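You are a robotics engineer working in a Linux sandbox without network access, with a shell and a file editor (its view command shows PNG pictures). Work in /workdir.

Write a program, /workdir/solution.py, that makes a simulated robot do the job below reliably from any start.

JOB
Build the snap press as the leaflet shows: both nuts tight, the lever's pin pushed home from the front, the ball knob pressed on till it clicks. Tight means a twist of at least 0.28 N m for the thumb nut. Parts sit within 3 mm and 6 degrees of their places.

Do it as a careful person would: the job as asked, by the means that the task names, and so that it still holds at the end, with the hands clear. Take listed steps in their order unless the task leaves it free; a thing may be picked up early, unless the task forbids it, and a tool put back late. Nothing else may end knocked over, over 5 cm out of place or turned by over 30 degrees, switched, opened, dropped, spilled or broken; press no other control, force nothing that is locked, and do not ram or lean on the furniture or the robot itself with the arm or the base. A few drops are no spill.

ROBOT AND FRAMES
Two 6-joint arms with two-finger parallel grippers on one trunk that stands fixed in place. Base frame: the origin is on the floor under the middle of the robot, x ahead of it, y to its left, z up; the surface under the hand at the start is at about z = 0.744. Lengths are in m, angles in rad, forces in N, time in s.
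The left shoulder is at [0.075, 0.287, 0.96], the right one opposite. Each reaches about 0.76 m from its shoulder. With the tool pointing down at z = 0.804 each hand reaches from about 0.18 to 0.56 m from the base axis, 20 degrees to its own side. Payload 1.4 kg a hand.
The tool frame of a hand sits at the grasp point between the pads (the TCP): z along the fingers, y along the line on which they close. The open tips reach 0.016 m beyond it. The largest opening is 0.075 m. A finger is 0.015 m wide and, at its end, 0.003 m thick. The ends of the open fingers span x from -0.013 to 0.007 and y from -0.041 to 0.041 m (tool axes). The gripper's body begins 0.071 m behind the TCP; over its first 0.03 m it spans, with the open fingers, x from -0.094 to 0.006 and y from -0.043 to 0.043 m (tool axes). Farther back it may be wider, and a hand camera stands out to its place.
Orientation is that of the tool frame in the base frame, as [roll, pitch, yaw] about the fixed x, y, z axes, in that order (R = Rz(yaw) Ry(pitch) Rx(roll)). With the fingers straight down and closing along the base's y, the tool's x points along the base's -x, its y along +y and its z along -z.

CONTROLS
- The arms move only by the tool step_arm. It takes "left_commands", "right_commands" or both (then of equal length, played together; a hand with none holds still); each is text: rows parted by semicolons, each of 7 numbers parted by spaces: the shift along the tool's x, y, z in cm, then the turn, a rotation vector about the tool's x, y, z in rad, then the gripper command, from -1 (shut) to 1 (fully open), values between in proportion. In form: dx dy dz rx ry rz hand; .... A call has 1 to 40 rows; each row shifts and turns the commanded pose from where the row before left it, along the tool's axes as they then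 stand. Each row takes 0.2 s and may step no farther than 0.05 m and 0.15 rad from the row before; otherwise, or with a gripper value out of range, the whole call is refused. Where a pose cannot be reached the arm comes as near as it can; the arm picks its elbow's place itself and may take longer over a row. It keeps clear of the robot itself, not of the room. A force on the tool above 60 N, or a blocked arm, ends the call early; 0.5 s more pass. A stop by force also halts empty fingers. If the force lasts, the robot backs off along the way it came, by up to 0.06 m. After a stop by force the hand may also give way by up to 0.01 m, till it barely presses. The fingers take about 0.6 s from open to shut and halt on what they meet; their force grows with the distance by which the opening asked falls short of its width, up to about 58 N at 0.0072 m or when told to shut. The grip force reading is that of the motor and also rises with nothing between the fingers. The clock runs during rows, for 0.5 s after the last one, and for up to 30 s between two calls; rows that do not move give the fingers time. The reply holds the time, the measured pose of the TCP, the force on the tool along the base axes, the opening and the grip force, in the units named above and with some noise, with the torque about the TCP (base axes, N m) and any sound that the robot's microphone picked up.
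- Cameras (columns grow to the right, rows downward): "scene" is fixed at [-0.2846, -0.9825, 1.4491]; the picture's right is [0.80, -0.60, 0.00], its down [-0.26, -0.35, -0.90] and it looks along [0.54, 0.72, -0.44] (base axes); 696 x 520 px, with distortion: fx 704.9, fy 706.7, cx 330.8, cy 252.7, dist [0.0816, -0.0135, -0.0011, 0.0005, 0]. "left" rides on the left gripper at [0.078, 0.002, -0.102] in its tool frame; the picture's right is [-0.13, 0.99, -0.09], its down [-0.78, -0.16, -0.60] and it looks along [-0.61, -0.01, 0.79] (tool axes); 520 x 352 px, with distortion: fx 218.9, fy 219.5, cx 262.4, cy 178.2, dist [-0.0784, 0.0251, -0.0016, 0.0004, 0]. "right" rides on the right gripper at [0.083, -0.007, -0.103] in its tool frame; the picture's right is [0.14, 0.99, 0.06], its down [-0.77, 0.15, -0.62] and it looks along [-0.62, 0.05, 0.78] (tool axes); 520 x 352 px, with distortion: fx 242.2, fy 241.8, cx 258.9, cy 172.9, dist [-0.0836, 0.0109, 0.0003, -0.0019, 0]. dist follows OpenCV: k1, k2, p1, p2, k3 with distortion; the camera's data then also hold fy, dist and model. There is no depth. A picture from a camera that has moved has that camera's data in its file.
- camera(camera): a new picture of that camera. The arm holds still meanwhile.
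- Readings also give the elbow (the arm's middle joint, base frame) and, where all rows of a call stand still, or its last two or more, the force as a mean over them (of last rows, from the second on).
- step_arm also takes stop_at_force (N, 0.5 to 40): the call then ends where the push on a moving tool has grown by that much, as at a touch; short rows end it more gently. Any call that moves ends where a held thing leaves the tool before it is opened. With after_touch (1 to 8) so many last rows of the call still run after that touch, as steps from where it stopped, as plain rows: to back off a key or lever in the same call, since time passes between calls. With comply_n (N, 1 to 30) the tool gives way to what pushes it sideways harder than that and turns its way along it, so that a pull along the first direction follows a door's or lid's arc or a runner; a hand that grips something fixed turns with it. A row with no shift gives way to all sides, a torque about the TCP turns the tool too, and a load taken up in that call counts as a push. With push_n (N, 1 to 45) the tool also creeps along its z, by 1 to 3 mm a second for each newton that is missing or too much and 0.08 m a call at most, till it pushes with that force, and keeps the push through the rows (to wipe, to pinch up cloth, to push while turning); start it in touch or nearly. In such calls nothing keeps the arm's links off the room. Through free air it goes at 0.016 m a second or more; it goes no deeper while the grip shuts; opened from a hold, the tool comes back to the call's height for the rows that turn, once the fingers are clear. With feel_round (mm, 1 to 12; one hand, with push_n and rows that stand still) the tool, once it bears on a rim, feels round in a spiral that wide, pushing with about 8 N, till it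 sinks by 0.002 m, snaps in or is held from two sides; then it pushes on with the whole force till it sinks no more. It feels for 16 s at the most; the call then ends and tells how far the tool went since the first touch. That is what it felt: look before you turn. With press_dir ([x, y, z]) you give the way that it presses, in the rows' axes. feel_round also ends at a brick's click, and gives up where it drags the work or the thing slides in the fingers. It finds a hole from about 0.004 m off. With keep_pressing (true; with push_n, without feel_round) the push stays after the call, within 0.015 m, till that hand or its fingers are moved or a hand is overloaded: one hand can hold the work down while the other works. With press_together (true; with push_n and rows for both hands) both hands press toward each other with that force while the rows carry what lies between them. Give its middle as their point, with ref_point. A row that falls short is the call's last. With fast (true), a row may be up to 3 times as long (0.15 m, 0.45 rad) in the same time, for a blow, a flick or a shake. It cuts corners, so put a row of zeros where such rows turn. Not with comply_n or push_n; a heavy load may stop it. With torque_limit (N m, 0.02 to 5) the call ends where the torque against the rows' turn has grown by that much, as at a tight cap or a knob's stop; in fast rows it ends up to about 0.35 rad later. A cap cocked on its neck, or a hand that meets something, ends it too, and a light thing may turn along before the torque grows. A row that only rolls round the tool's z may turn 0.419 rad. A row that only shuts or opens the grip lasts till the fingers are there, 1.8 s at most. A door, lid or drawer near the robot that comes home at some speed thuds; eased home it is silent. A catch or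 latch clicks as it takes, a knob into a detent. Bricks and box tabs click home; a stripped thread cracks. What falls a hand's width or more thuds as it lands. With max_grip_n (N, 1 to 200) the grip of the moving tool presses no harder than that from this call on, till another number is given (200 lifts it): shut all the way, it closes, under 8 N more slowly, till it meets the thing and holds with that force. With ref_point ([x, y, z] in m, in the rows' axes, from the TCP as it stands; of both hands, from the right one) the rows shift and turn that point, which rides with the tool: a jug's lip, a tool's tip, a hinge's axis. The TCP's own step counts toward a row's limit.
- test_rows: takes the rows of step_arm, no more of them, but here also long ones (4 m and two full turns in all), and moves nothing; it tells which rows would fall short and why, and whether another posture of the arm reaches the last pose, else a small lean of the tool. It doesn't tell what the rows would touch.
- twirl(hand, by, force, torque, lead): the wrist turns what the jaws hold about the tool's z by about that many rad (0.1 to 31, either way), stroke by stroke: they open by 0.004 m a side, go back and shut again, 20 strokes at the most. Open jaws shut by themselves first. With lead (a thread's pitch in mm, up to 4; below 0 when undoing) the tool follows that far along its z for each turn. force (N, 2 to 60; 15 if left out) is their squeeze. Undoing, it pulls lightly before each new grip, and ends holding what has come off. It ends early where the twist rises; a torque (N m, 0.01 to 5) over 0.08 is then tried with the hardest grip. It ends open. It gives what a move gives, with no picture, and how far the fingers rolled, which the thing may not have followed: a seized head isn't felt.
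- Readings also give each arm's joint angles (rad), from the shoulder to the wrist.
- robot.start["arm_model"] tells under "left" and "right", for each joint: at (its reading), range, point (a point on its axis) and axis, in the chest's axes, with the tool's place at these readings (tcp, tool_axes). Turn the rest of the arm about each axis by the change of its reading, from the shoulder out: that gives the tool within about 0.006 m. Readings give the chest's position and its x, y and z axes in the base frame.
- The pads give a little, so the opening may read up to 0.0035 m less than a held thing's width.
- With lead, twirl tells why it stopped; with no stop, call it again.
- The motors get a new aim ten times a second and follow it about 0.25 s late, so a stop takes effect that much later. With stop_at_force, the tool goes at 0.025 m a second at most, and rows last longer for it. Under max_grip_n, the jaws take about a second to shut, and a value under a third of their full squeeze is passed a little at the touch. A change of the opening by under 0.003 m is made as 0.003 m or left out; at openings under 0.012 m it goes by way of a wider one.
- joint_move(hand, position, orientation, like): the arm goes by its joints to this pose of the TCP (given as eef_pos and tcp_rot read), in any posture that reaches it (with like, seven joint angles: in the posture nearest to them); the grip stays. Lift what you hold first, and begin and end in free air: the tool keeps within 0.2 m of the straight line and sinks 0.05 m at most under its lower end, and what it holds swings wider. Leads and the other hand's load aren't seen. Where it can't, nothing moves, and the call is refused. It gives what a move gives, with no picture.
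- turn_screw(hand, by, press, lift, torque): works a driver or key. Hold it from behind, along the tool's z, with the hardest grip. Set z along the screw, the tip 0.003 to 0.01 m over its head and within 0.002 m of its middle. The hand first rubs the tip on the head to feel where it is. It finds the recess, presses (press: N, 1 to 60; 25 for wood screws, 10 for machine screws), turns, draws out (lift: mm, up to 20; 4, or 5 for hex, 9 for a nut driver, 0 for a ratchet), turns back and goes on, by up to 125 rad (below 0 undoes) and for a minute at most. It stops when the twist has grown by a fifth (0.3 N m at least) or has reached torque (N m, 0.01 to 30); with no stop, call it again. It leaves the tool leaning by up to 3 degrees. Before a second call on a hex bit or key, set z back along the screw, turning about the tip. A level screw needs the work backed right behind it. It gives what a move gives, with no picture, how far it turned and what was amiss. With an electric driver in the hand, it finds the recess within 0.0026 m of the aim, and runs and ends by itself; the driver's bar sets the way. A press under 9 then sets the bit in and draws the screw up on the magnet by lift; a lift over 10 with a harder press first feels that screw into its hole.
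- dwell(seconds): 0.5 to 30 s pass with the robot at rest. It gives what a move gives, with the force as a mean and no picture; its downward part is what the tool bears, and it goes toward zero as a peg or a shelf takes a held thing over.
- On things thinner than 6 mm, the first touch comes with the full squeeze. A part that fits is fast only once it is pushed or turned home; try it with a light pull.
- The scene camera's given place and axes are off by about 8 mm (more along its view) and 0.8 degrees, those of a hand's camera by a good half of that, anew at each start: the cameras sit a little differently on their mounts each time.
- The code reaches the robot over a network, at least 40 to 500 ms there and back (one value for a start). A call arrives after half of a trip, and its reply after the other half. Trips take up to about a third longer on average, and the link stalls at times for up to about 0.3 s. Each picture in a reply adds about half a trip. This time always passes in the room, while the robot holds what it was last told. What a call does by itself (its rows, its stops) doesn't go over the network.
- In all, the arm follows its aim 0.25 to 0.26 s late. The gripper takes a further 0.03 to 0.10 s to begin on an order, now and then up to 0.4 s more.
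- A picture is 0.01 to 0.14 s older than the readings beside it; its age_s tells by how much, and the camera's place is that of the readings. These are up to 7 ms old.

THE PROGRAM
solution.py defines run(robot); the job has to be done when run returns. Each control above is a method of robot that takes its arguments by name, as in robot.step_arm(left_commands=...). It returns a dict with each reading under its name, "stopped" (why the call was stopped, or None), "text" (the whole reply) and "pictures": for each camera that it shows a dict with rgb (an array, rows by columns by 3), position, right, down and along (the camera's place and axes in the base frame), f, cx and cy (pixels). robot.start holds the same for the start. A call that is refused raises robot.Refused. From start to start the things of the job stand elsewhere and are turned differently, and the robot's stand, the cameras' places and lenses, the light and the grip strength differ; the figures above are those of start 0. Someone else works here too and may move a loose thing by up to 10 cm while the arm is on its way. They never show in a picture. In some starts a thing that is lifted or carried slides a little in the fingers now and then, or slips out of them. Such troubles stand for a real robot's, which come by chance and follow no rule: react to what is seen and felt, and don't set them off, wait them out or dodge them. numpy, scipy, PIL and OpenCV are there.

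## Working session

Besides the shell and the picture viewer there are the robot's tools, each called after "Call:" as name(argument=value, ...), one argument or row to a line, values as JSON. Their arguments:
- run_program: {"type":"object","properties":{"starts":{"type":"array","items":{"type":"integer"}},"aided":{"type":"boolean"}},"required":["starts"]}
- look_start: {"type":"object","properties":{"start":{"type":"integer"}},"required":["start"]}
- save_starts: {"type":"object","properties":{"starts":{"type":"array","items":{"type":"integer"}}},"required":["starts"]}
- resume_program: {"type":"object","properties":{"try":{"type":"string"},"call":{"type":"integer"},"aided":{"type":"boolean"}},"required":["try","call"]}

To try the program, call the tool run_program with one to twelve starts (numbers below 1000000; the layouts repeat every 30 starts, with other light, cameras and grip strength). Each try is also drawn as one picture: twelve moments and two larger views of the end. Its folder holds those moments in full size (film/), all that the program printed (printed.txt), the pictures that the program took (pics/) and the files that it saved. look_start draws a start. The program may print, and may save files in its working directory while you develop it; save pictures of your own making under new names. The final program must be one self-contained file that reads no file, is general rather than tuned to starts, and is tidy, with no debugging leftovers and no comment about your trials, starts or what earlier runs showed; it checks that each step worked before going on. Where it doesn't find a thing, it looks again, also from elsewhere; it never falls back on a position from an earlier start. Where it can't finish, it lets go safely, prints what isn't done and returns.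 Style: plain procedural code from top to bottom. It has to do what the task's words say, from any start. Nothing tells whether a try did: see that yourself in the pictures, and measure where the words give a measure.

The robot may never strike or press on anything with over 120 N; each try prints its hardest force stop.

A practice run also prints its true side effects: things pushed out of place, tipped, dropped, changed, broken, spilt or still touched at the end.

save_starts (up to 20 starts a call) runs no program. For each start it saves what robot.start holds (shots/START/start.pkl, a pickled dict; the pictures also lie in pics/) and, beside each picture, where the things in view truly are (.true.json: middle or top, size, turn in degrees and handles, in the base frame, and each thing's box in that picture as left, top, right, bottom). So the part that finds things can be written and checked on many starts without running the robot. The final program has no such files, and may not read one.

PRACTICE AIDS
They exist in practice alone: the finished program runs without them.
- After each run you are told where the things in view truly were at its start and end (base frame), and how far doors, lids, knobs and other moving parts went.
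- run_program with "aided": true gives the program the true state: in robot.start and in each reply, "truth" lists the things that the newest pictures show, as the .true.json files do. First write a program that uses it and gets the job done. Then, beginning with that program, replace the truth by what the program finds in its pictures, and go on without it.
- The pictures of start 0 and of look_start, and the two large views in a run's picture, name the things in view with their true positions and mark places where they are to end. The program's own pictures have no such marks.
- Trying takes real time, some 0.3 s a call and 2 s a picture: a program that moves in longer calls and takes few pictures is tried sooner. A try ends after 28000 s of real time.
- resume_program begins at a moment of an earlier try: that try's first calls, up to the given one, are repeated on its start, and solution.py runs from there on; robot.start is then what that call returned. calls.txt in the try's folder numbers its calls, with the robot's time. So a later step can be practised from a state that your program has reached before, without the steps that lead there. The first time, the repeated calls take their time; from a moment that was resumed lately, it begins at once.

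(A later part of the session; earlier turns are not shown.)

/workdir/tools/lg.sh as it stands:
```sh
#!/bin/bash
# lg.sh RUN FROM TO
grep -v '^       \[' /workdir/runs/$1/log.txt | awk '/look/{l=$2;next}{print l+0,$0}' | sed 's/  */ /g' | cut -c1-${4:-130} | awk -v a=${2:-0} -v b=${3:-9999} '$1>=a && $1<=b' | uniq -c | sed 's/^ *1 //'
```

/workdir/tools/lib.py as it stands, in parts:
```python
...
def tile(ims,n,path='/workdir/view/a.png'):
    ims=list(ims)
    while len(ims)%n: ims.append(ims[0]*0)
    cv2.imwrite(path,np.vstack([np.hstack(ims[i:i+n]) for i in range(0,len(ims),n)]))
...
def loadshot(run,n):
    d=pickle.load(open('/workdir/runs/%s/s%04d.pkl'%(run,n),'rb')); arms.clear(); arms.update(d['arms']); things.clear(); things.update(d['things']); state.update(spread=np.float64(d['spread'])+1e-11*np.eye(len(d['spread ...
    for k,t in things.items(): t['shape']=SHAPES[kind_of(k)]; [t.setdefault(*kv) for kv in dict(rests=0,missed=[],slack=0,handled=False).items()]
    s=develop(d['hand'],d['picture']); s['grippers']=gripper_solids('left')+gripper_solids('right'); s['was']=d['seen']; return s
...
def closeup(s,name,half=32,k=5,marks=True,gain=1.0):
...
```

Call:
run_program(
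  starts=[107,108,110,111,112,113,120,128,133,135,139,147],
)

```text
start 107: the program ran to its end; ended at 1607 s after 907 calls; force stops 0; side effects: none; picture: runs/052_start107/film.png
truly, at the start (base frame, m): die table middle [0.741, 0.347, 0.746], turned 19.0 degrees; edge fence middle [0.584, -0.309, 0.752], turned 19.0 degrees; lower die middle [0.527, -0.13, 0.773], turned -91.0 degrees; return spring middle [0.445, -0.109, 0.787], turned -105.0 degrees; return spring middle [0.418, -0.215, 0.787], turned -105.0 degrees; guide bar middle [0.362, 0.323, 0.763], turned 91.0 degrees; ram middle [0.498, -0.239, 0.792], turned 64.0 degrees; press head middle [0.506, 0.195, 0.768], turned 175.0 degrees; press lever middle [0.453, 0.361, 0.766], turned 111.0 degrees; pivot pin middle [0.512, -0.185, 0.768], turned -55.0 degrees; thumb nut middle [0.432, -0.162, 0.769], turned 35.0 degrees; thumb nut middle [0.404, -0.267, 0.769], turned 146.0 degrees; ball knob middle [0.341, -0.221, 0.754], turned -60.0 degrees; peg board middle [0.425, -0.188, 0.753], turned -105.0 degrees; pin rack middle [0.512, -0.185, 0.757], turned -105.0 degrees; tension disc middle [0.382, -0.444, 0.766], turned -119.0 degrees
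truly, at the end (base frame, m): die table middle [0.482, 0.032, 0.764], turned 86.0 degrees; edge fence middle [0.519, 0.029, 0.77], turned 86.0 degrees; lower die middle [0.482, 0.032, 0.769], turned -109.0 degrees; return spring middle [0.476, -0.036, 0.781], turned 63.0 degrees; return spring middle [0.487, 0.1, 0.781], turned -68.0 degrees; guide bar middle [0.481, 0.031, 0.811], turned -94.0 degrees; ram middle [0.482, 0.031, 0.835], turned 97.0 degrees; press head middle [0.482, 0.031, 0.869], turned -94.0 degrees; press lever middle [0.486, 0.08, 0.884], turned 95.0 degrees; pivot pin middle [0.475, 0.008, 0.887], turned 85.0 degrees; thumb nut middle [0.487, 0.1, 0.86], turned -160.0 degrees; thumb nut middle [0.476, -0.036, 0.86], turned -56.0 degrees; ball knob middle [0.492, 0.156, 0.881], turned -12.0 degrees; tension disc middle [0.382, -0.444, 0.766], turned -119.0 degrees; cone spring middle [0.354, -0.494, 0.772], turned -119.0 degrees; felt washer middle [0.435, -0.474, 0.766], turned -119.0 degrees
BUILT
1746

start 108: the program ran to its end; ended at 1754 s after 896 calls; force stops 0; side effects: none; picture: runs/052_start108/film.png
truly, at the start (base frame, m): die table middle [0.723, 0.219, 0.737], turned -164.0 degrees; edge fence middle [0.581, -0.517, 0.744], turned -26.0 degrees; lower die middle [0.457, -0.281, 0.765], turned 63.0 degrees; return spring middle [0.382, -0.245, 0.778], turned -98.0 degrees; return spring middle [0.367, -0.354, 0.778], turned -98.0 degrees; guide bar middle [0.365, 0.259, 0.755], turned 85.0 degrees; ram middle [0.505, -0.384, 0.783], turned -143.0 degrees; press head middle [0.56, 0.281, 0.769], turned -159.0 degrees; press lever middle [0.444, 0.229, 0.758], turned 81.0 degrees; pivot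 pin middle [0.481, -0.333, 0.759], turned 75.0 degrees; thumb nut middle [0.375, -0.299, 0.76], turned 166.0 degrees; thumb nut middle [0.359, -0.408, 0.76], turned 53.0 degrees; ball knob middle [0.313, -0.264, 0.745], turned 172.0 degrees; peg board middle [0.371, -0.326, 0.745], turned -98.0 degrees; parts board middle [0.438, 0.216, 0.74], turned -110.0 degrees; pin rack middle [0.481, -0.333, 0.748], turned -65.0 degrees
truly, at the end (base frame, m): die table middle [0.447, -0.063, 0.755], turned 85.0 degrees; edge fence middle [0.485, -0.067, 0.761], turned 85.0 degrees; lower die middle [0.447, -0.063, 0.761], turned 53.0 degrees; return spring middle [0.454, 0.005, 0.772], turned 42.0 degrees; return spring middle [0.441, -0.132, 0.772], turned -120.0 degrees; guide bar middle [0.447, -0.063, 0.803], turned -95.0 degrees; ram middle [0.447, -0.063, 0.826], turned -91.0 degrees; press head middle [0.447, -0.062, 0.86], turned -95.0 degrees; press lever middle [0.452, -0.013, 0.876], turned 88.0 degrees; pivot pin middle [0.439, -0.085, 0.879], turned 84.0 degrees; thumb nut middle [0.453, 0.005, 0.852], turned 116.0 degrees; thumb nut middle [0.441, -0.131, 0.852], turned 51.0 degrees; ball knob middle [0.458, 0.064, 0.873], turned -2.0 degrees; peg board middle [0.371, -0.326, 0.745], turned -98.0 degrees; parts board middle [0.438, 0.216, 0.74], turned -110.0 degrees; pin rack middle [0.481, -0.332, 0.748], turned -65.0 degrees
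BUILT
1772

start 110: the program ran to its end; ended at 1712 s after 953 calls; force stops 0; side effects: none; picture: runs/052_start110/film.png
truly, at the start (base frame, m): die table middle [0.61, 0.469, 0.751], turned -66.0 degrees; edge fence middle [0.638, -0.217, 0.757], turned 143.0 degrees; lower die middle [0.444, -0.095, 0.778], turned -164.0 degrees; return spring middle [0.336, -0.063, 0.791], turned -75.0 degrees; return spring middle [0.365, -0.167, 0.791], turned -75.0 degrees; guide bar middle [0.294, 0.325, 0.767], turned 79.0 degrees; ram middle [0.484, -0.199, 0.796], turned -177.0 degrees; press head middle [0.457, 0.458, 0.776], turned -143.0 degrees; press lever middle [0.364, 0.37, 0.77], turned -91.0 degrees; pivot pin middle [0.464, -0.147, 0.772], turned 138.0 degrees; thumb nut middle [0.351, -0.115, 0.773], turned 118.0 degrees; thumb nut middle [0.379, -0.219, 0.773], turned -11.0 degrees; ball knob middle [0.407, 0.009, 0.759], turned -67.0 degrees; cone spring middle [0.353, -0.374, 0.777], turned -79.0 degrees; tension disc middle [0.343, -0.317, 0.771], turned -79.0 degrees; tension nut middle [0.415, -0.363, 0.775], turned -79.0 degrees
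truly, at the end (base frame, m): die table middle [0.393, 0.144, 0.768], turned -88.0 degrees; edge fence middle [0.431, 0.145, 0.774], turned -88.0 degrees; lower die middle [0.393, 0.143, 0.774], turned -117.0 degrees; return spring middle [0.396, 0.076, 0.785], turned 139.0 degrees; return spring middle [0.391, 0.211, 0.785], turned -170.0 degrees; guide bar middle [0.394, 0.144, 0.815], turned -88.0 degrees; ram middle [0.394, 0.143, 0.838], turned -122.0 degrees; press head middle [0.394, 0.143, 0.872], turned -88.0 degrees; press lever middle [0.392, 0.192, 0.887], turned 93.0 degrees; pivot pin middle [0.389, 0.12, 0.89], turned -88.0 degrees; thumb nut middle [0.391, 0.211, 0.864], turned 4.0 degrees; thumb nut middle [0.396, 0.076, 0.864], turned -96.0 degrees; ball knob middle [0.389, 0.267, 0.885], turned 4.0 degrees; cone spring middle [0.353, -0.374, 0.777], turned -79.0 degrees; tension disc middle [0.343, -0.317, 0.771], turned -79.0 degrees; tension nut middle [0.415, -0.363, 0.775], turned -79.0 degrees
BUILT
1833

start 111: the program ran to its end; ended at 1881 s after 920 calls; force stops 0; side effects: none; picture: runs/052_start111/film.png
truly, at the start (base frame, m): die table middle [0.58, 0.331, 0.738], turned 31.0 degrees; edge fence middle [0.615, -0.331, 0.745], turned -136.0 degrees; lower die middle [0.451, -0.264, 0.766], turned 5.0 degrees; return spring middle [0.373, -0.159, 0.779], turned -92.0 degrees; return spring middle [0.369, -0.267, 0.779], turned -92.0 degrees; guide bar middle [0.343, 0.257, 0.755], turned 115.0 degrees; ram middle [0.478, -0.373, 0.784], turned -7.0 degrees; press head middle [0.465, 0.349, 0.777], turned -70.0 degrees; press lever middle [0.415, 0.303, 0.755], turned 104.0 degrees; pivot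 pin middle [0.465, -0.319, 0.76], turned 175.0 degrees; thumb nut middle [0.371, -0.213, 0.761], turned 74.0 degrees; thumb nut middle [0.368, -0.321, 0.761], turned 104.0 degrees; ball knob middle [0.302, -0.316, 0.747], turned 87.0 degrees; peg board middle [0.37, -0.24, 0.746], turned -92.0 degrees; pin rack middle [0.465, -0.319, 0.749], turned -76.0 degrees; tension disc middle [0.41, -0.541, 0.756], turned -116.0 degrees
truly, at the end (base frame, m): die table middle [0.431, -0.01, 0.756], turned -91.0 degrees; edge fence middle [0.469, -0.011, 0.762], turned -91.0 degrees; lower die middle [0.432, -0.011, 0.762], turned 0.0 degrees; return spring middle [0.433, 0.057, 0.773], turned -53.0 degrees; return spring middle [0.43, -0.079, 0.773], turned 171.0 degrees; guide bar middle [0.431, -0.011, 0.803], turned 89.0 degrees; ram middle [0.431, -0.011, 0.827], turned 51.0 degrees; press head middle [0.431, -0.01, 0.861], turned -91.0 degrees; press lever middle [0.432, 0.039, 0.877], turned 77.0 degrees; pivot pin middle [0.424, -0.033, 0.879], turned 88.0 degrees; thumb nut middle [0.433, 0.057, 0.852], turned -162.0 degrees; thumb nut middle [0.43, -0.078, 0.852], turned -88.0 degrees; ball knob middle [0.433, 0.115, 0.874], turned -9.0 degrees; parts board middle [0.409, 0.292, 0.74], turned -76.0 degrees; peg board middle [0.37, -0.24, 0.746], turned -92.0 degrees; pin rack middle [0.465, -0.318, 0.749], turned -76.0 degrees
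BUILT
1869

start 112: the program ran to its end; ended at 1414 s after 863 calls; force stops 0; side effects: none; picture: runs/052_start112/film.png
truly, at the start (base frame, m): die table middle [0.621, 0.354, 0.744], turned 4.0 degrees; edge fence middle [0.588, -0.363, 0.75], turned -89.0 degrees; lower die middle [0.505, -0.295, 0.77], turned -111.0 degrees; return spring middle [0.398, -0.252, 0.783], turned -110.0 degrees; return spring middle [0.362, -0.35, 0.783], turned -110.0 degrees; guide bar middle [0.337, 0.283, 0.762], turned -95.0 degrees; ram middle [0.479, -0.398, 0.787], turned 62.0 degrees; press head middle [0.422, 0.054, 0.781], turned -51.0 degrees; press lever middle [0.405, 0.3, 0.764], turned -82.0 degrees; pivot pin middle [0.492, -0.347, 0.765], turned 58.0 degrees; thumb nut middle [0.38, -0.301, 0.766], turned 173.0 degrees; thumb nut middle [0.345, -0.398, 0.766], turned 21.0 degrees; ball knob middle [0.258, -0.304, 0.752], turned -67.0 degrees; peg board middle [0.371, -0.325, 0.751], turned -110.0 degrees; parts board middle [0.413, 0.28, 0.747], turned -82.0 degrees; felt washer middle [0.406, -0.481, 0.763], turned -51.0 degrees
truly, at the end (base frame, m): die table middle [0.412, -0.033, 0.761], turned -90.0 degrees; edge fence middle [0.449, -0.033, 0.767], turned 90.0 degrees; lower die middle [0.412, -0.033, 0.766], turned -93.0 degrees; return spring middle [0.413, 0.032, 0.777], turned 61.0 degrees; return spring middle [0.412, -0.098, 0.777], turned 168.0 degrees; guide bar middle [0.413, -0.033, 0.806], turned 90.0 degrees; ram middle [0.413, -0.033, 0.828], turned 111.0 degrees; press head middle [0.413, -0.032, 0.86], turned -90.0 degrees; press lever middle [0.413, 0.014, 0.875], turned 91.0 degrees; pivot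 pin middle [0.408, -0.054, 0.878], turned 90.0 degrees; thumb nut middle [0.413, 0.032, 0.852], turned 106.0 degrees; thumb nut middle [0.412, -0.098, 0.852], turned -73.0 degrees; ball knob middle [0.413, 0.087, 0.872], turned -12.0 degrees; peg board middle [0.371, -0.325, 0.751], turned -110.0 degrees; parts board middle [0.413, 0.28, 0.747], turned -82.0 degrees; felt washer middle [0.406, -0.481, 0.763], turned -51.0 degrees
BUILT
1558

start 113: the program ran to its end; ended at 1736 s after 1059 calls; force stops 0; side effects: none; picture: runs/052_start113/film.png
truly, at the start (base frame, m): die table middle [0.733, 0.295, 0.741], turned -89.0 degrees; edge fence middle [0.557, -0.437, 0.748], turned 6.0 degrees; lower die middle [0.536, -0.17, 0.769], turned -89.0 degrees; return spring middle [0.424, -0.184, 0.782], turned -94.0 degrees; return spring middle [0.418, -0.293, 0.782], turned -94.0 degrees; guide bar middle [0.399, 0.226, 0.757], turned 109.0 degrees; ram middle [0.525, -0.283, 0.787], turned -127.0 degrees; press head middle [0.582, 0.318, 0.763], turned 165.0 degrees; press lever middle [0.463, 0.226, 0.76], turned -101.0 degrees; pivot pin middle [0.531, -0.227, 0.763], turned 3.0 degrees; thumb nut middle [0.421, -0.239, 0.764], turned -9.0 degrees; thumb nut middle [0.414, -0.348, 0.764], turned 63.0 degrees; ball knob middle [0.354, -0.155, 0.749], turned -105.0 degrees; cone spring middle [0.433, -0.591, 0.765], turned -106.0 degrees; tension disc middle [0.448, -0.54, 0.759], turned -106.0 degrees; peg board middle [0.468, -0.574, 0.748], turned -106.0 degrees
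truly, at the end (base frame, m): die table middle [0.486, -0.009, 0.759], turned 87.0 degrees; lower die middle [0.486, -0.01, 0.765], turned -104.0 degrees; return spring middle [0.489, 0.059, 0.776], turned -69.0 degrees; return spring middle [0.482, -0.078, 0.776], turned 139.0 degrees; guide bar middle [0.486, -0.01, 0.807], turned 87.0 degrees; ram middle [0.486, -0.01, 0.83], turned -107.0 degrees; press head middle [0.487, -0.01, 0.864], turned -93.0 degrees; press lever middle [0.489, 0.039, 0.88], turned 78.0 degrees; pivot pin middle [0.48, -0.033, 0.882], turned 86.0 degrees; thumb nut middle [0.489, 0.058, 0.856], turned -6.0 degrees; thumb nut middle [0.483, -0.078, 0.856], turned 117.0 degrees; ball knob middle [0.492, 0.115, 0.877], turned -3.0 degrees; peg board middle [0.419, -0.266, 0.749], turned -94.0 degrees; parts board middle [0.466, 0.213, 0.743], turned -101.0 degrees; tension disc middle [0.448, -0.54, 0.759], turned -106.0 degrees; pin rack middle [0.53, -0.227, 0.752], turned -96.0 degrees
BUILT
1892

start 120: the program ran to its end; ended at 4986 s after 2142 calls; force stops 0; side effects: press pin on the floor; picture: runs/052_start120/film.png
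truly, at the start (base frame, m): die table middle [0.597, 0.305, 0.751], turned -5.0 degrees; edge fence middle [0.438, -0.405, 0.757], turned 146.0 degrees; lower die middle [0.462, -0.139, 0.778], turned -177.0 degrees; return spring middle [0.35, -0.187, 0.791], turned -85.0 degrees; return spring middle [0.359, -0.294, 0.791], turned -85.0 degrees; guide bar middle [0.271, 0.33, 0.768], turned 93.0 degrees; ram middle [0.437, -0.247, 0.796], turned -131.0 degrees; press head middle [0.527, 0.373, 0.758], turned 95.0 degrees; press lever middle [0.356, 0.339, 0.771], turned 48.0 degrees; pivot pin middle [0.45, -0.193, 0.772], turned -35.0 degrees; thumb nut middle [0.355, -0.24, 0.773], turned -68.0 degrees; thumb nut middle [0.364, -0.347, 0.773], turned -134.0 degrees; ball knob middle [0.293, -0.218, 0.759], turned -75.0 degrees; tension disc middle [0.336, -0.486, 0.77], turned -73.0 degrees; cone spring middle [0.352, -0.539, 0.776], turned -73.0 degrees; felt washer middle [0.393, -0.469, 0.77], turned -73.0 degrees
truly, at the end (base frame, m): die table middle [0.386, 0.015, 0.768], turned -88.0 degrees; edge fence middle [0.422, 0.015, 0.774], turned -88.0 degrees; lower die middle [0.385, 0.015, 0.774], turned -178.0 degrees; return spring middle [0.387, -0.052, 0.785], turned 100.0 degrees; return spring middle [0.383, 0.081, 0.785], turned 148.0 degrees; guide bar middle [0.385, 0.014, 0.815], turned -88.0 degrees; ram middle [0.385, 0.015, 0.838], turned -100.0 degrees; press head middle [0.386, 0.015, 0.871], turned -88.0 degrees; press lever middle [0.362, 0.189, 0.753], turned -179.0 degrees; thumb nut middle [0.383, 0.081, 0.863], turned -111.0 degrees; thumb nut middle [0.387, -0.052, 0.863], turned 177.0 degrees; ball knob middle [0.293, -0.218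, 0.759], turned -75.0 degrees; peg board middle [0.357, -0.267, 0.758], turned -85.0 degrees; parts board middle [0.366, 0.322, 0.753], turned -85.0 degrees; tension disc middle [0.336, -0.486, 0.77], turned -73.0 degrees; felt washer middle [0.393, -0.469, 0.77], turned -73.0 degrees
the pin cannot be fitted
5868

start 128: the program ran to its end; ended at 2116 s after 1183 calls; force stops 0; side effects: none; picture: runs/052_start128/film.png
truly, at the start (base frame, m): die table middle [0.638, 0.301, 0.752], turned -10.0 degrees; edge fence middle [0.593, -0.4, 0.758], turned -149.0 degrees; lower die middle [0.502, -0.235, 0.78], turned -93.0 degrees; return spring middle [0.422, -0.182, 0.794], turned -105.0 degrees; return spring middle [0.394, -0.289, 0.794], turned -105.0 degrees; guide bar middle [0.341, 0.297, 0.769], turned 89.0 degrees; ram middle [0.513, -0.35, 0.798], turned -127.0 degrees; press head middle [0.634, 0.298, 0.788], turned -109.0 degrees; press lever middle [0.433, 0.298, 0.772], turned 110.0 degrees; pivot pin middle [0.508, -0.292, 0.774], turned -154.0 degrees; thumb nut middle [0.408, -0.236, 0.775], turned 44.0 degrees; thumb nut middle [0.379, -0.343, 0.775], turned -123.0 degrees; ball knob middle [0.308, -0.218, 0.76], turned -87.0 degrees; cone spring middle [0.367, -0.545, 0.776], turned -120.0 degrees; tension disc middle [0.394, -0.499, 0.77], turned -120.0 degrees; tension nut middle [0.417, -0.574, 0.774], turned -120.0 degrees
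truly, at the end (base frame, m): die table middle [0.455, -0.021, 0.77], turned 89.0 degrees; edge fence middle [0.494, -0.022, 0.776], turned -91.0 degrees; lower die middle [0.455, -0.021, 0.776], turned -105.0 degrees; return spring middle [0.454, -0.09, 0.788], turned -135.0 degrees; return spring middle [0.456, 0.048, 0.788], turned -65.0 degrees; guide bar middle [0.455, -0.022, 0.818], turned -91.0 degrees; ram middle [0.455, -0.021, 0.842], turned -102.0 degrees; press head middle [0.455, -0.022, 0.877], turned -90.0 degrees; press lever middle [0.456, 0.028, 0.893], turned 90.0 degrees; pivot pin middle [0.444, -0.046, 0.895], turned 90.0 degrees; thumb nut middle [0.456, 0.048, 0.868], turned 136.0 degrees; thumb nut middle [0.454, -0.09, 0.868], turned 27.0 degrees; ball knob middle [0.456, 0.106, 0.89], turned -2.0 degrees; peg board middle [0.401, -0.263, 0.759], turned -105.0 degrees; parts board middle [0.425, 0.28, 0.754], turned -91.0 degrees; tension disc middle [0.394, -0.499, 0.77], turned -120.0 degrees
BUILT
2422

start 133: the program ran to its end; ended at 1704 s after 999 calls; force stops 0; side effects: none; picture: runs/052_start133/film.png
truly, at the start (base frame, m): die table middle [0.671, 0.377, 0.749], turned -109.0 degrees; edge fence middle [0.682, -0.312, 0.755], turned 104.0 degrees; lower die middle [0.497, -0.109, 0.776], turned -121.0 degrees; return spring middle [0.401, -0.155, 0.79], turned -90.0 degrees; return spring middle [0.4, -0.265, 0.79], turned -90.0 degrees; guide bar middle [0.339, 0.322, 0.766], turned 89.0 degrees; ram middle [0.51, -0.222, 0.795], turned -66.0 degrees; press head middle [0.584, 0.415, 0.778], turned 129.0 degrees; press lever middle [0.415, 0.337, 0.768], turned -91.0 degrees; pivot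 pin middle [0.503, -0.165, 0.771], turned -68.0 degrees; thumb nut middle [0.4, -0.21, 0.772], turned -33.0 degrees; thumb nut middle [0.399, -0.32, 0.772], turned 164.0 degrees; ball knob middle [0.324, -0.152, 0.757], turned -98.0 degrees; cone spring middle [0.334, -0.464, 0.776], turned -141.0 degrees; tension nut middle [0.375, -0.513, 0.773], turned -141.0 degrees; tension disc middle [0.38, -0.426, 0.769], turned -141.0 degrees
truly, at the end (base frame, m): die table middle [0.463, 0.083, 0.766], turned 87.0 degrees; edge fence middle [0.502, 0.082, 0.773], turned -93.0 degrees; lower die middle [0.464, 0.083, 0.772], turned -128.0 degrees; return spring middle [0.46, 0.015, 0.784], turned 97.0 degrees; return spring middle [0.468, 0.152, 0.784], turned -66.0 degrees; guide bar middle [0.463, 0.084, 0.814], turned -93.0 degrees; ram middle [0.464, 0.083, 0.838], turned -33.0 degrees; press head middle [0.464, 0.083, 0.872], turned -93.0 degrees; press lever middle [0.466, 0.133, 0.888], turned 88.0 degrees; pivot pin middle [0.456, 0.06, 0.89], turned -93.0 degrees; thumb nut middle [0.468, 0.152, 0.864], turned -11.0 degrees; thumb nut middle [0.46, 0.015, 0.864], turned -134.0 degrees; ball knob middle [0.471, 0.21, 0.885], turned -5.0 degrees; tension disc middle [0.38, -0.426, 0.769], turned -141.0 degrees; cone spring middle [0.334, -0.464, 0.776], turned -141.0 degrees; felt washer middle [0.42, -0.475, 0.769], turned -141.0 degrees
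BUILT
1798

start 135: the program ran to its end; ended at 1450 s after 862 calls; force stops 0; side effects: none; picture: runs/052_start135/film.png
truly, at the start (base frame, m): die table middle [0.502, 0.257, 0.749], turned 2.0 degrees; edge fence middle [0.667, -0.208, 0.756], turned -164.0 degrees; lower die middle [0.511, -0.106, 0.777], turned -175.0 degrees; return spring middle [0.408, -0.04, 0.791], turned -85.0 degrees; return spring middle [0.418, -0.151, 0.791], turned -85.0 degrees; guide bar middle [0.33, 0.402, 0.765], turned 92.0 degrees; ram middle [0.5, -0.221, 0.796], turned 141.0 degrees; press head middle [0.405, 0.24, 0.783], turned -166.0 degrees; press lever middle [0.413, 0.46, 0.768], turned -73.0 degrees; pivot pin middle [0.506, -0.163, 0.772], turned 27.0 degrees; thumb nut middle [0.413, -0.095, 0.773], turned -151.0 degrees; thumb nut middle [0.422, -0.206, 0.773], turned -84.0 degrees; ball knob middle [0.34, -0.07, 0.758], turned 161.0 degrees; peg board middle [0.415, -0.123, 0.757], turned -85.0 degrees; pin rack middle [0.506, -0.163, 0.76], turned -95.0 degrees; felt washer middle [0.435, -0.333, 0.771], turned -42.0 degrees
truly, at the end (base frame, m): die table middle [0.448, 0.119, 0.767], turned -89.0 degrees; edge fence middle [0.487, 0.12, 0.774], turned -89.0 degrees; lower die middle [0.449, 0.119, 0.773], turned -102.0 degrees; return spring middle [0.45, 0.05, 0.785], turned -72.0 degrees; return spring middle [0.448, 0.189, 0.785], turned -53.0 degrees; guide bar middle [0.448, 0.12, 0.816], turned -89.0 degrees; ram middle [0.449, 0.119, 0.84], turned 171.0 degrees; press head middle [0.448, 0.119, 0.875], turned -89.0 degrees; press lever middle [0.449, 0.169, 0.891], turned 90.0 degrees; pivot pin middle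 [0.443, 0.096, 0.893], turned -90.0 degrees; thumb nut middle [0.448, 0.189, 0.866], turned 111.0 degrees; thumb nut middle [0.45, 0.05, 0.866], turned -177.0 degrees; ball knob middle [0.448, 0.248, 0.888], turned 5.0 degrees; tension disc middle [0.392, -0.381, 0.771], turned -42.0 degrees; felt washer middle [0.435, -0.333, 0.771], turned -42.0 degrees; cone spring middle [0.437, -0.421, 0.777], turned -42.0 degrees
BUILT
1595

start 139: the program ran to its end; ended at 1574 s after 933 calls; force stops 0; side effects: none; picture: runs/052_start139/film.png
truly, at the start (base frame, m): die table middle [0.548, 0.378, 0.744], turned 134.0 degrees; edge fence middle [0.571, -0.246, 0.751], turned 23.0 degrees; lower die middle [0.444, -0.184, 0.771], turned -29.0 degrees; return spring middle [0.369, -0.136, 0.784], turned -92.0 degrees; return spring middle [0.365, -0.243, 0.784], turned -92.0 degrees; guide bar middle [0.27, 0.263, 0.762], turned 80.0 degrees; ram middle [0.464, -0.292, 0.789], turned 166.0 degrees; press head middle [0.513, 0.403, 0.779], turned -72.0 degrees; press lever middle [0.34, 0.3, 0.765], turned -92.0 degrees; pivot pin middle [0.454, -0.238, 0.766], turned 40.0 degrees; thumb nut middle [0.367, -0.189, 0.767], turned -147.0 degrees; thumb nut middle [0.363, -0.296, 0.767], turned 72.0 degrees; ball knob middle [0.286, -0.218, 0.752], turned -109.0 degrees; peg board middle [0.366, -0.216, 0.751], turned -92.0 degrees; pin rack middle [0.454, -0.238, 0.755], turned -79.0 degrees; tension disc middle [0.355, -0.46, 0.764], turned -106.0 degrees
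truly, at the end (base frame, m): die table middle [0.384, 0.045, 0.761], turned -89.0 degrees; edge fence middle [0.422, 0.045, 0.768], turned 92.0 degrees; lower die middle [0.385, 0.044, 0.767], turned -38.0 degrees; return spring middle [0.386, -0.022, 0.779], turned 32.0 degrees; return spring middle [0.383, 0.11, 0.779], turned -8.0 degrees; guide bar middle [0.385, 0.044, 0.808], turned 91.0 degrees; ram middle [0.385, 0.044, 0.831], turned -145.0 degrees; press head middle [0.385, 0.043, 0.864], turned -89.0 degrees; press lever middle [0.384, 0.091, 0.879], turned 91.0 degrees; pivot pin middle [0.38, 0.021, 0.882], turned -89.0 degrees; thumb nut middle [0.383, 0.111, 0.856], turned -167.0 degrees; thumb nut middle [0.386, -0.022, 0.856], turned 59.0 degrees; ball knob middle [0.382, 0.166, 0.876], turned 0.0 degrees; parts board middle [0.339, 0.267, 0.747], turned -92.0 degrees; tension disc middle [0.355, -0.46, 0.764], turned -106.0 degrees; peg board middle [0.366, -0.216, 0.751], turned -92.0 degrees
BUILT
1680

start 147: the program ran to its end; ended at 1751 s after 886 calls; force stops 0; side effects: none; picture: runs/052_start147/film.png
truly, at the start (base frame, m): die table middle [0.327, 0.272, 0.739], turned -6.0 degrees; edge fence middle [0.584, -0.18, 0.745], turned -16.0 degrees; lower die middle [0.48, -0.164, 0.766], turned 11.0 degrees; return spring middle [0.364, -0.032, 0.78], turned -94.0 degrees; return spring middle [0.357, -0.141, 0.78], turned -94.0 degrees; guide bar middle [0.339, 0.453, 0.755], turned 92.0 degrees; ram middle [0.428, -0.265, 0.785], turned -158.0 degrees; press head middle [0.402, 0.063, 0.778], turned -30.0 degrees; press lever middle [0.417, 0.419, 0.756], turned 69.0 degrees; pivot pin middle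 [0.454, -0.214, 0.761], turned -136.0 degrees; thumb nut middle [0.361, -0.087, 0.762], turned -88.0 degrees; thumb nut middle [0.354, -0.196, 0.762], turned -96.0 degrees; ball knob middle [0.26, -0.164, 0.747], turned -10.0 degrees; peg board middle [0.359, -0.114, 0.746], turned -94.0 degrees; pin rack middle [0.454, -0.214, 0.75], turned -117.0 degrees; tension disc middle [0.323, -0.392, 0.757], turned -129.0 degrees
truly, at the end (base frame, m): die table middle [0.404, 0.101, 0.757], turned -90.0 degrees; edge fence middle [0.442, 0.102, 0.763], turned 90.0 degrees; lower die middle [0.404, 0.102, 0.762], turned -20.0 degrees; return spring middle [0.404, 0.034, 0.774], turned -96.0 degrees; return spring middle [0.403, 0.171, 0.774], turned 107.0 degrees; guide bar middle [0.404, 0.101, 0.804], turned -90.0 degrees; ram middle [0.404, 0.101, 0.828], turned -123.0 degrees; press head middle [0.403, 0.101, 0.862], turned -90.0 degrees; press lever middle [0.403, 0.15, 0.878], turned 91.0 degrees; pivot pin middle [0.398, 0.078, 0.88], turned -90.0 degrees; thumb nut middle [0.404, 0.17, 0.854], turned 48.0 degrees; thumb nut middle [0.404, 0.033, 0.854], turned 141.0 degrees; ball knob middle [0.403, 0.227, 0.875], turned -178.0 degrees; tension disc middle [0.323, -0.392, 0.757], turned -129.0 degrees; cone spring middle [0.29, -0.434, 0.763], turned -129.0 degrees; felt washer middle [0.368, -0.428, 0.757], turned -129.0 degrees
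BUILT
1830
```

```bash
cd /workdir; n=$(grep -n "CHECKPOINT.* 10 " runs/052_start128/log.txt | cut -d: -f1); tail -n +$n runs/052_start128/log.txt | sed 's/  */ /g' | cut -c1-150 | awk '/entered pin/{p=1} /CHECKPOINT.* 11/{p=0} p||!/^ \[/' | grep -v "look" | head -120
```

```text
CHECKPOINT 918 10 pin t=1680
pick lever left 5.8 skew 0
grip lever left w 9.8 9.4 s 0.982 [-0.3 0.3 0.7]
carry lever inf 0.02
aside lever 5.2
confirm lever [0.68] [ -89.2 -27.3 -139.6 -2.2 1.4 29. ]
pick lever left 3.9 skew 0
grip lever left w 9.8 9.6 s 0.982 [-0.8 0.1 0.3]
carry lever 0.4 0.02
entered lever 1
 place [ 0.1 1.1 -0.4 -0. 0.2 0.4]
pick pin right 1.0 skew 0
grip pin right w 17.2 0.0 s 0.982 [-1.9 -0.6 -1.1]
Trying again: the fingers missed the pin
find_near pin [0. 0. 0. 0.08 0. 0.03 0.05] [ 0.51 -0.293 0.79 ] [-0.147 0.671 0.726]
confirm pin [0.68] [-101.2 -238.9 -65.8 -92.4 -46.6 -113.1]
confirm pin [0.37] [-101.2 -239. -65.9 -92.4 -46.6 -113.1]
find_near pin [0.08 0.09 0.11 0.1 0.15 0. 0.11] [ 0.515 -0.3 0.792] [-0.016 0.382 -0.924]
confirm pin [0.69 0.41] [-100.7 -245.8 -70.1 66.9 -43.1 -88.4]
confirm pin [0.22] [-100.7 -245.8 -70.1 66.9 -43.1 -88.4]
find_near pin [0.06 0.07 0.12 0.12 0.12 0. 0.14] [ 0.512 -0.3 0.779] [0. 0. 1.]
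confirm pin [0.79 0.81 0.65 0.76] [-112.6 -246.2 -68.1 -4.5 89.5 -4.8]
confirm pin [0.71] [-112.6 -246.6 -67.8 -4.4 89. -4.9]
entered lever 1
 place [-0.2 0.7 -0.9 -0.1 -0. -0.1]
pick pin right 0.9 skew 0
grip pin right w 17.2 16.2 s 0.982 [ 0.6 -0.5 -0.2]
carry pin 0.4 0.02
shaft 0 1.0 0.49 11
entered pin 3
 [ 1.7 -1.9 17.3] [-0.121 0.135 -7. ] [ 4.1 -3.3 19.5] [ 1.1 -0.2 1.6] [-9. -0.4 0.1]
 [ 1.7 -1.9 17.5] [ -0.235 0.136 -10. ] [ 3.6 -3.9 19.2] [-0.8 0.4 -0.8] [-13.5 -1.3 1.6]
 [ 1.7 -1.9 17.2] [ -0.246 0.253 -13. ] [ 3.7 -3.4 19.3] [ 0.1 -1.4 1.2] [-16. -0.8 1.3]
 [ 1.7 -1.9 17.3] [ -0.323 0.23 -16. ] [ 2.6 -3.8 18.9] [ 0.5 0.2 -0.6] [-17.8 -0.1 0.5]
 [ 1.7 -1.9 16.9] [ -0.164 0.357 -19. ] [ 1.5 -3.8 18.9] [-1.3 -0.6 1.6] [-22.2 -1.7 0.8]
 [ 1.7 -1.9 16.9] [ 0.059 0.421 -22. ] [ 1.6 -3.8 18.4] [ 0.8 -0.4 -0.4] [-23. 1.9 0. ]
 [ 1.7 -1.9 16.4] [ 0.045 0.47 -25. ] [-0.2 -4.3 17. ] [-0.4 1.4 1.2] [-24.5 -2.5 0.2]
 [ 1.7 -1.9 15. ] [ 0.483 0.592 -25. ] [ 1.4 -4.2 15.4] [-0.8 -0.6 -0.6] [-23.8 0.2 0.2]
 [ 1.7 -1.9 13.4] [ 0.072 0.576 -25. ] [ 0.8 -3.9 14.1] [0.6 0.1 1.2] [-26.2 -0.4 -0.4]
 [ 1.7 -1.9 12.1] [ 0.222 0.486 -25. ] [ 0.5 -4.7 14. ] [-1. 0.7 -0.6] [-24.2 -1.1 -0.7]
 [ 1.7 -1.9 12. ] [ 0.351 0.775 -28. ] [ 1.3 -3.9 13.8] [ 0.3 -0.5 1.2] [-25.9 -1.3 -0.4]
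 [ 0. -0. 13.8] [0. 0. 0.] [ 2. -2.6 14.4] [-0.3 -0.2 0.1] [-0.1 -1. -0.2]
 [ 0. -0. 14.4] [2. 0. 0.] [ 4.8 1.3 13.1] [-0.1 -0.6 -0.4] [-1.4 -0.8 -1. ]
 [ 0. -0. 14.4] [-2. -0. -0.] [-12.5 -4.7 22.6] [0.7 2.3 1.7] [-0.5 -0.7 0.2]
 [ 0. -0. 14.4] [0. 2. 0.] [ 1.6 10.2 14. ] [ 1.5 0. -1.9] [-0.5 -0.4 -0.1]
 [ 0. -0. 14.4] [-0. -2. -0.] [ -4.5 -13.4 15.5] [-1.6 0.2 2.2] [ 0.3 0.6 -0.6]
 [ 0. -0. 14.4] [0. 0. 0.] [-3.1 -1.8 15.8] [0.1 0.5 0.4] [ 0.5 -0.5 -0.4]
 guided [17.4 23.6]
 [-3.1 -1.8 47. ] [0. 0. 1.] [-5.9 -2.3 50.2] [0.6 0.6 0.4] [ 0.4 1.5 -1.1]
Trying again: the pin is beside its hole
entered lever 1
 [ 0. 5. 12.] [0. 0. 0.] [0. 4.1 8.6] [ 0.1 0.1 -0.2] [ 0.5 0.5 -1.5]
 [ 0. 5. -1.] [-0. -0. -1.5] [-0.1 5.6 -2. ] [ 0.4 -0.2 0.1] [ 1.1 0. -0.5]
 [ 0. -3. -1.] (0, -2.0, -1) [ 0. 0.9 -1.7] [0.4 0.4 0.2] [-1.4 3.8 0.2]
 place [ 0.4 1.5 -1.2 0.2 0.3 0.4]
carry pin 0.4 0.02
shaft 0 1.52 0.45 -11
 [ 0. 0. 34.5] None [-1.9 -1.6 34.3] [-0.4 0.2 0.6] [-1. -0.2 1.4]
 [ 0. 0. 34.5] None [ 1. -1.2 34. ] [-0.3 -0.2 0.1] [-0.3 1. 0.3]
 [ 1. -1.2 34.5] [0. 0. 0.] [ 3.2 -1.8 33.3] [2.6 4. 0.2] [-0.2 -0.4 -0.6]
 [-2.6 1.5 32.5] None [-0.7 2. 31. ] [ 2.4 4.2 -0.1] [-0.9 -1. -0.4]
 [-2.6 1.5 30.5] None [-3.1 1.6 30.8] [2.4 4.1 0.2] [-1.4 0.1 -0.2]
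 [-2.6 1.5 25.5] [ 0. -0. -2.5] [ 4. -1. 18.3] [ 1.5 2.9 -0.3] [-0.6 -1.1 0.2]
 [ 4. -1. 16.3] [ 0. -0. -7.] [ 3.1 -1. 17.7] [2.2 4.5 0.1] [-4.3 1.8 -3.7]
entered pin 1
 [ 1.5 -0.5 15.7] [-0.108 0.036 -7. ] [ 3.4 -0.2 11.9] [ 0.6 -0.2 0.7] [ 0. 2.1 -2.8]
 [ 1.5 -0.5 9.9] [-0.128 -0.019 -7. ] [ 2.8 -1. 7.6] [-1.2 0.4 -1.5] [-3.2 0.7 -2.1]
 [ 1.5 -0.5 5.6] [-0.087 0.032 -7. ] [ 3.7 -0.5 3.2] [-0.2 -1.6 0.6] [-2.5 0.6 -1. ]
 [ 1.5 -0.5 1.2] [-0.15 -0.001 -7. ] [ 3. -0.4 -1.8] [ 0.4 0.6 -1.5] [-3.6 2.5 -3.7]
 [ 1.5 -0.5 -3.8] [-0.102 -0.008 -7. ] [ 2.7 -0.3 -3.1] [ 0. -0.1 -0.4] [-7.6 -1.9 0.3]
 [ 1.5 -0.5 -5.1] [-0.081 -0.011 -7. ] [ 2.5 -0.4 -3.3] [ 0.1 0. -0.2] [-13. -1.5 2.5]
 [ 1.5 -0.5 -5.3] [ -0.098 -0.013 -10. ] [ 2.6 -0.4 -3.5] [ 0. 0.1 -0.2] [-14.3 -1.4 1.2]
 [ 1.5 -0.5 -5.5] [ -0.132 -0.01 -13. ] [ 2.4 -0.4 -3.4] [ 0.1 0.1 -0.2] [-15.4 -0.9 -0.1]
 [ 1.5 -0.5 -5.4] [ -0.139 -0.01 -16. ] [ 1.9 -0.5 -3.7] [ 0.1 0.1 -0.2] [-20.9 -3.9 3.7]
 [ 1.5 -0.5 -5.7] [ -0.071 -0.009 -19. ] [ 1.6 -0.8 -3.7] [ 0.1 0.1 -0.2] [-22.5 -2.4 0.6]
 [ 1.5 -0.5 -5.7] [ -0.018 0.069 -22. ] [ 1.4 -0.9 -3.7] [ 0.1 0.2 -0.2] [-23.9 -1.8 0.5]
 [ 1.5 -0.5 -5.7] [ 0.03 0.092 -25. ] [ 1.5 -1.3 -3.7] [-0. 0.2 -0.1] [-28.4 -2.1 0.8]
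 [ 1.5 -0.5 -5.7] [ 0.018 0.229 -28. ] [ 1.4 -1. -3.9] [0.2 0. 0.1] [-32. -2.6 0.9]
 [ 0. -0. -3.9] [0. 0. 0.] [ 2.8 -2.3 -4.2] [-0.4 -0.3 0.1] [-5.1 -2.7 3.4]
 [ 0. -0. -4.2] [2. 0. 0.] [ 3.3 -0. -3.8] [-0.2 -0.3 0. ] [-7.1 -4.1 1.1]
 [ 0. -0. -4.2] [-2. -0. -0.] [ 2.9 -0.5 -3.4] [-0.2 -0.3 0.1] [-4.4 -2.5 5. ]
 [ 0. -0. -4.2] [0. 2. 0.] [ 2.9 -0.6 -3.6] [-0.3 -0.3 0.1] [-6.3 -4.9 4.1]
 [ 0. -0. -4.2] [-0. -2. -0.] [ 2.6 -0.3 -3.1] [-0.2 -0.2 0.1] [-7. -1.7 3.1]
 [ 0. -0. -4.2] [0. 0. 0.] [ 3. -0.7 -3.5] [-0.3 -0.3 0. ] [-5.8 -3.1 3.4]
 guided [0.7 0.7]
 pressed [ 2.2 -0.5 -3. -0.3 -0.2 0. ]
confirm pin [0.64] [-0. -0.2 -0.9 -4.9 -0.4 -0. ]
confirm lever [0.75 0.46] [-0.3 0.3 0.5 -1. 2.6 0.2]
DONE lever [-0.3 0.3 0.5 -1. 2.6 0.2]
DONE pin [-0. -0.2 -0.9 -4.9 -0.4 -0. ]
CHECKPOINT 1130 11 knob t=2030
pick knob left 0.9 skew 0
grip knob left w 32.6 32.0 s 0.982 [-0.9 0.2 -0.7]
carry knob 0.4 0.01
entered knob 1
 swing -0.0
confirm knob [0.67 0.74] [ 0.3 -0.1 0.1 -1.8 -2.8 -0.1]
DONE knob [ 0.3 -0.1 0.1 -1.8 -2.8 -0.1]
BUILT
CHECKPOINT 1183 end t=2116
```

```bash
cd /workdir; c=$(grep "CHECKPOINT.* 10 " runs/052_start120/log.txt | cut -d' ' -f2); sh tools/lg.sh 052_start120 $c 9999 170 | head -70
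```

```text
1039 confirm nut 2 [0.41] [ 0.2 0. -0.2 0.5 0.5 0. ]
1039 DONE nut 2 [ 0.2 0. -0.2 0.5 0.5 0. ]
1039 CHECKPOINT 1039 10 pin t=1851
1039 pick lever left 4.5 skew 0
1048 grip lever left w 9.5 9.1 s 0.950 [-0.9 0.7 0.5]
1052 carry lever inf 0.01
1052 aside lever 3.9
1060 confirm lever [0.63] [ -80. 22.3 -135.1 -1.1 -0.4 30.1]
1060 pick lever left 2.0 skew 0
1068 grip lever left w 9.5 9.1 s 0.950 [ 0.1 -0.6 0.2]
1072 carry lever 0.2 0.01
1082 entered lever 1
1092 place [-0.3 0.1 -0.3 0.2 0.4 0.3]
1092 pick pin right 1.5 skew 0
1100 grip pin right w 16.6 16.4 s 0.950 [-0.3 0. 1. ]
1104 carry pin 0.7 0.02
1107 [1108] right hand out of reach, approached as far as the arm can: row 2 (row 2: the arm would meet the robot's body; short by 0.011 m and 0.0 rad)
1107 [1109] right hand out of reach, approached as far as the arm can: row 16 (row 16: the arm would meet the robot's body; short by 0.024 m and 0.087 rad)
1111 [1112] right hand out of reach, approached as far as the arm can: row 4 (row 4: the arm would meet the robot's body; short by 0.02 m and 0.07 rad)
1111 [1113] right hand out of reach, approached as far as the arm can: row 5 (row 5: the arm would meet the robot's body; short by 0.012 m and 0.052 rad)
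1111 [1114] right hand out of reach, approached as far as the arm can: row 9 (row 9: the arm would meet the robot's body; short by 0.011 m and 0.052 rad)
1111 Trying again: the right arm was stopped
1119 entered lever 1
1124 place [ 1.6 0.6 -0.6 0.2 0.2 0.3]
1124 carry pin 0.8 0.02
1127 [1128] right hand out of reach, approached as far as the arm can: row 1 (row 1: the arm would meet the robot's body; short by 0.019 m and 0.017 rad)
1127 [1129] right hand out of reach, approached as far as the arm can: row 7 (row 7: the arm would meet the robot's body; short by 0.022 m and 0.07 rad)
1127 [1130] right hand out of reach, approached as far as the arm can: row 12 (row 12: the arm would meet the robot's body; short by 0.003 m and 0.017 rad)
1127 Trying again: the right arm was stopped
1127 [1131] stopped in row 19 (right hand): the held thing left the tool; the commanded pose is now the measured one heard: thud, thud | stopped in row 19 (right hand): t
1127 Trying again: the pin slipped out
1127 [1132] heard: thud
1136 find_near pin [0. 0.03 0.06 0.05 0.05 0. 0.02] [ 0.385 -0.488 0.793] [-0.016 0.797 0.603]
1138 find_near pin [0. 0. 0. 0.05 0. 0.02 0.03] [ 0.382 -0.484 0.797] [ 0.023 0.798 -0.602]
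1140 find_near pin [0.04 0.11 0.07 0.09 0.12 0.04 0.03] [ 0.193 -0.29 0.783] [ 0.018 0.996 -0.085]
1140 confirm pin [] [-102.9 -272.5 193.6 73.3 65.9 -72.2]
1150 find_near pin [0.05 0.04 0.04 0. 0. 0. 0.02] [ 0.204 -0.191 0.746] [0. 0.994 0.106]
1156 find_near pin [0.03 0.03 0.03 0.04 0.03 0.02 0.02] [0.426 0.001 0.806] [ 0.097 0.95 -0.296]
1160 entered lever 1
1165 place [0.2 2. 0.3 0.2 0.9 0.5]
1169 find_near pin [0. 0. 0.04 0. 0. 0. 0.02] [ 0.332 -0.478 0.765] [-0.069 0.811 0.581]
1171 find_near pin [0.14 0.16 0. 0.11 0. 0.02 0.03] [ 0.212 -0.371 0.752] [0. 0.979 0.202]
1171 confirm pin [0.36] [-134.5 -352.6 175.5 -79.2 -65. -77.1]
1173 find_near pin [0. 0.14 0.13 0.13 0. 0.02 0.03] [ 0.193 -0.361 0.763] [ 0. 0.991 -0.137]
1173 confirm pin [0.27] [-123.4 -343.2 194.6 73.8 63.8 -75.8]
1183 find_near pin [0.05 0.05 0. 0.05 0. 0. 0.03] [ 0.208 -0.371 0.747] [0. 0.955 0.295]
1193 find_near pin [0.04 0.04 0.03 0.04 0.03 0.02 0.02] [ 0.195 -0.019 0.752] [0.009 0.966 0.26 ]
1193 aside lever 4.6
1205 confirm lever [0.69] [ -65.1 -117.1 -135.1 -0.1 -0.1 30.3]
1205 Trying again: the pin is not to be seen
1210 find_near pin [0. 0. 0. 0. 0. 0.02 0.02] [ 0.442 -0.255 0.777] [0. 0. 1.]
1212 find_near pin [0.18 0. 0. 0.17 0. 0. 0.03] [ 0.197 -0.41 0.745] [0. 0.955 0.295]
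1212 confirm pin [0.39] [-141.3 -391.8 192.1 -80.9 -59.3 -82.2]
1214 find_near pin [0. 0. 0. 0. 0. 0. 0.03] [ 0.443 -0.254 0.777] [0. 0. 1.]
1224 find_near pin [0.09 0.08 0.06 0. 0. 0. 0.03] [ 0.234 -0.086 0.78 ] [0. 0.994 0.11 ]
1224 confirm pin [0.25 0.4 ] [-109.2 -64.5 145.9 62.3 72.1 -62.3]
1235 find_near pin [0.05 0. 0.04 0. 0.04 0.02 0.02] [0.17 0.281 0.765] [ 0. 0.997 -0.077]
1235 pick lever left 2.4 skew 0
1243 grip lever left w 9.5 9.1 s 0.950 [-1. 1.3 -0.4]
1247 carry lever 1.7 0.02
1257 entered lever 1
1267 place [ 0.1 0.7 -0.2 0. 0. 0.4]
1271 find_near pin [0.04 0. 0.04 0. 0. 0. 0.02] [ 0.346 -0.498 0.785] [-0.009 0.828 0.561]
1273 find_near pin [0. 0. 0. 0. 0. 0.02 0.02] [ 0.442 -0.254 0.777] [0. 0. 1.]
1275 find_near pin [0. 0. 0. 0. 0. 0. 0.03] [ 0.441 -0.255 0.776] [0. 0. 1.]
1285 find_near pin [0.09 0.07 0.09 0.08 0.08 0.01 0.03] [ 0.208 -0.48 0.76 ] [-0.053 0.956 0.289]
1285 confirm pin [0.54] [-131.6 -464.5 180.4 -80.6 -62.1 -86.6]
1287 confirm pin [0.17] [-131.6 -464.5 180.4 -80.6 -62.2 -86.6]
1293 find_near pin [0.03 0.04 0.03 0.03 0.03 0.02 0.02] [0.294 0.37 0.785] [0. 0.977 0.212]
1293 aside lever 6.1
```

```bash
cd /workdir; grep "look 1[01]" runs/052_start128/log.txt | tail -42 | cut -c1-100; cd tools; cat > /tmp/a.py <<'E'
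from lib import *
import re
ims=[]
ns=[int(m) for m in re.findall(r'look (1[01]\d\d)',open('/workdir/runs/052_start128/log.txt').read())][-40:]
for n in ns:
    s=loadshot('052_start128',n); im=closeup(s,'pin',half=40,k=2.4,gain=1.3); cv2.putText(im,str(n),(3,13),0,.5,(0,255,0)); ims.append(im)
tile(ims,8)
E
python - < /tmp/a.py
```

```text
   look 1008 r pe79 ra74 pi87 kn79
   look 1010 r pe79 ra68 pi84 kn72
   look 1014 r pe77 ra68 pi75 kn76
   look 1018 r 
   look 1020 r ba69 he72 sp69 sp75 nu92 nu83 lo56 ra62 gu75 di65 fe77
   look 1021 l he63 nu48 gu54 di76 fe64
   look 1023 l he63 nu48 gu58 di76 fe63
   look 1025 l he62 nu45 gu58 di76 fe60
   look 1027 l he63 nu47 gu45 di76 fe60
   look 1031 r ba69 he72 sp65 sp73 nu57 nu85 lo72 ra60 gu71 di63 fe82
   look 1032 l he63 nu46 gu61 di77 fe62
   look 1045 r ba64 he81 sp68 sp73 nu90 nu94 lo59 ra69 gu69 di65 fe83
   look 1046 l he59 nu43 gu59 di76 fe63
   look 1051 r ba69 he71 sp70 sp76 nu71 nu84 lo65 ra53 gu72 di64 fe83
   look 1052 l he60 nu42 gu60 di75 fe65
   look 1077 l he58 nu47 gu56 di75 fe62
   look 1078 r ba59 he68 sp60 sp70 nu57 nu70 lo67 ra60 gu61 di71
   look 1082 l he66 nu43 gu57 di76 fe63
   look 1083 r ba56 he69 sp62 sp71 nu51 nu66 lo70 ra65 gu60 di70
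   look 1085 r ba68 he71 sp69 sp77 nu93 nu93 lo61 ra61 gu70 di67 fe77
   look 1086 l he65 nu41 gu54 di66 fe61
   look 1088 l he66 nu43 gu61 di73 fe60
   look 1090 l he64 nu42 gu58 di69 fe60
   look 1092 l he66 nu42 gu56 di65 fe60
   look 1097 r ba69 he75 sp74 sp76 nu87 nu82 lo59 ra51 gu66 di63 fe81
   look 1098 l he66 nu42 gu58 di70 fe62
   look 1121 l he61 nu41 gu58 di76 fe60
   look 1122 r ba68 he76 sp70 sp72 nu90 nu94 lo64 ra63 gu71 di66 fe85
   look 1126 r ba71 he77 sp70 pe73 ra75 nu47 nu58 lo64 ra52 gu66 le76! di73 fe79
   look 1130 l he52 pe58 ra65 nu47 pi46 gu46 di84 fe62 kn84
   look 1133 l pe65 ra70 kn60
   look 1135 l pe72 ra66 kn72
   look 1139 l pe61 ra71 kn46
   look 1145 l 
   look 1148 l ba68 sp58 nu60 gu41 le45 di79 fe58
   look 1149 r nu68 le70
   look 1160 l ba66 sp50 nu58 gu44 le49 di64
   look 1161 r nu69 le74
   look 1175 l ba63 he51 nu61 gu47 le50 di62
   look 1176 r nu65 le74
   look 1180 l ba63 he54 nu64 gu43 le43 di79!
   look 1181 r nu69 le71
```

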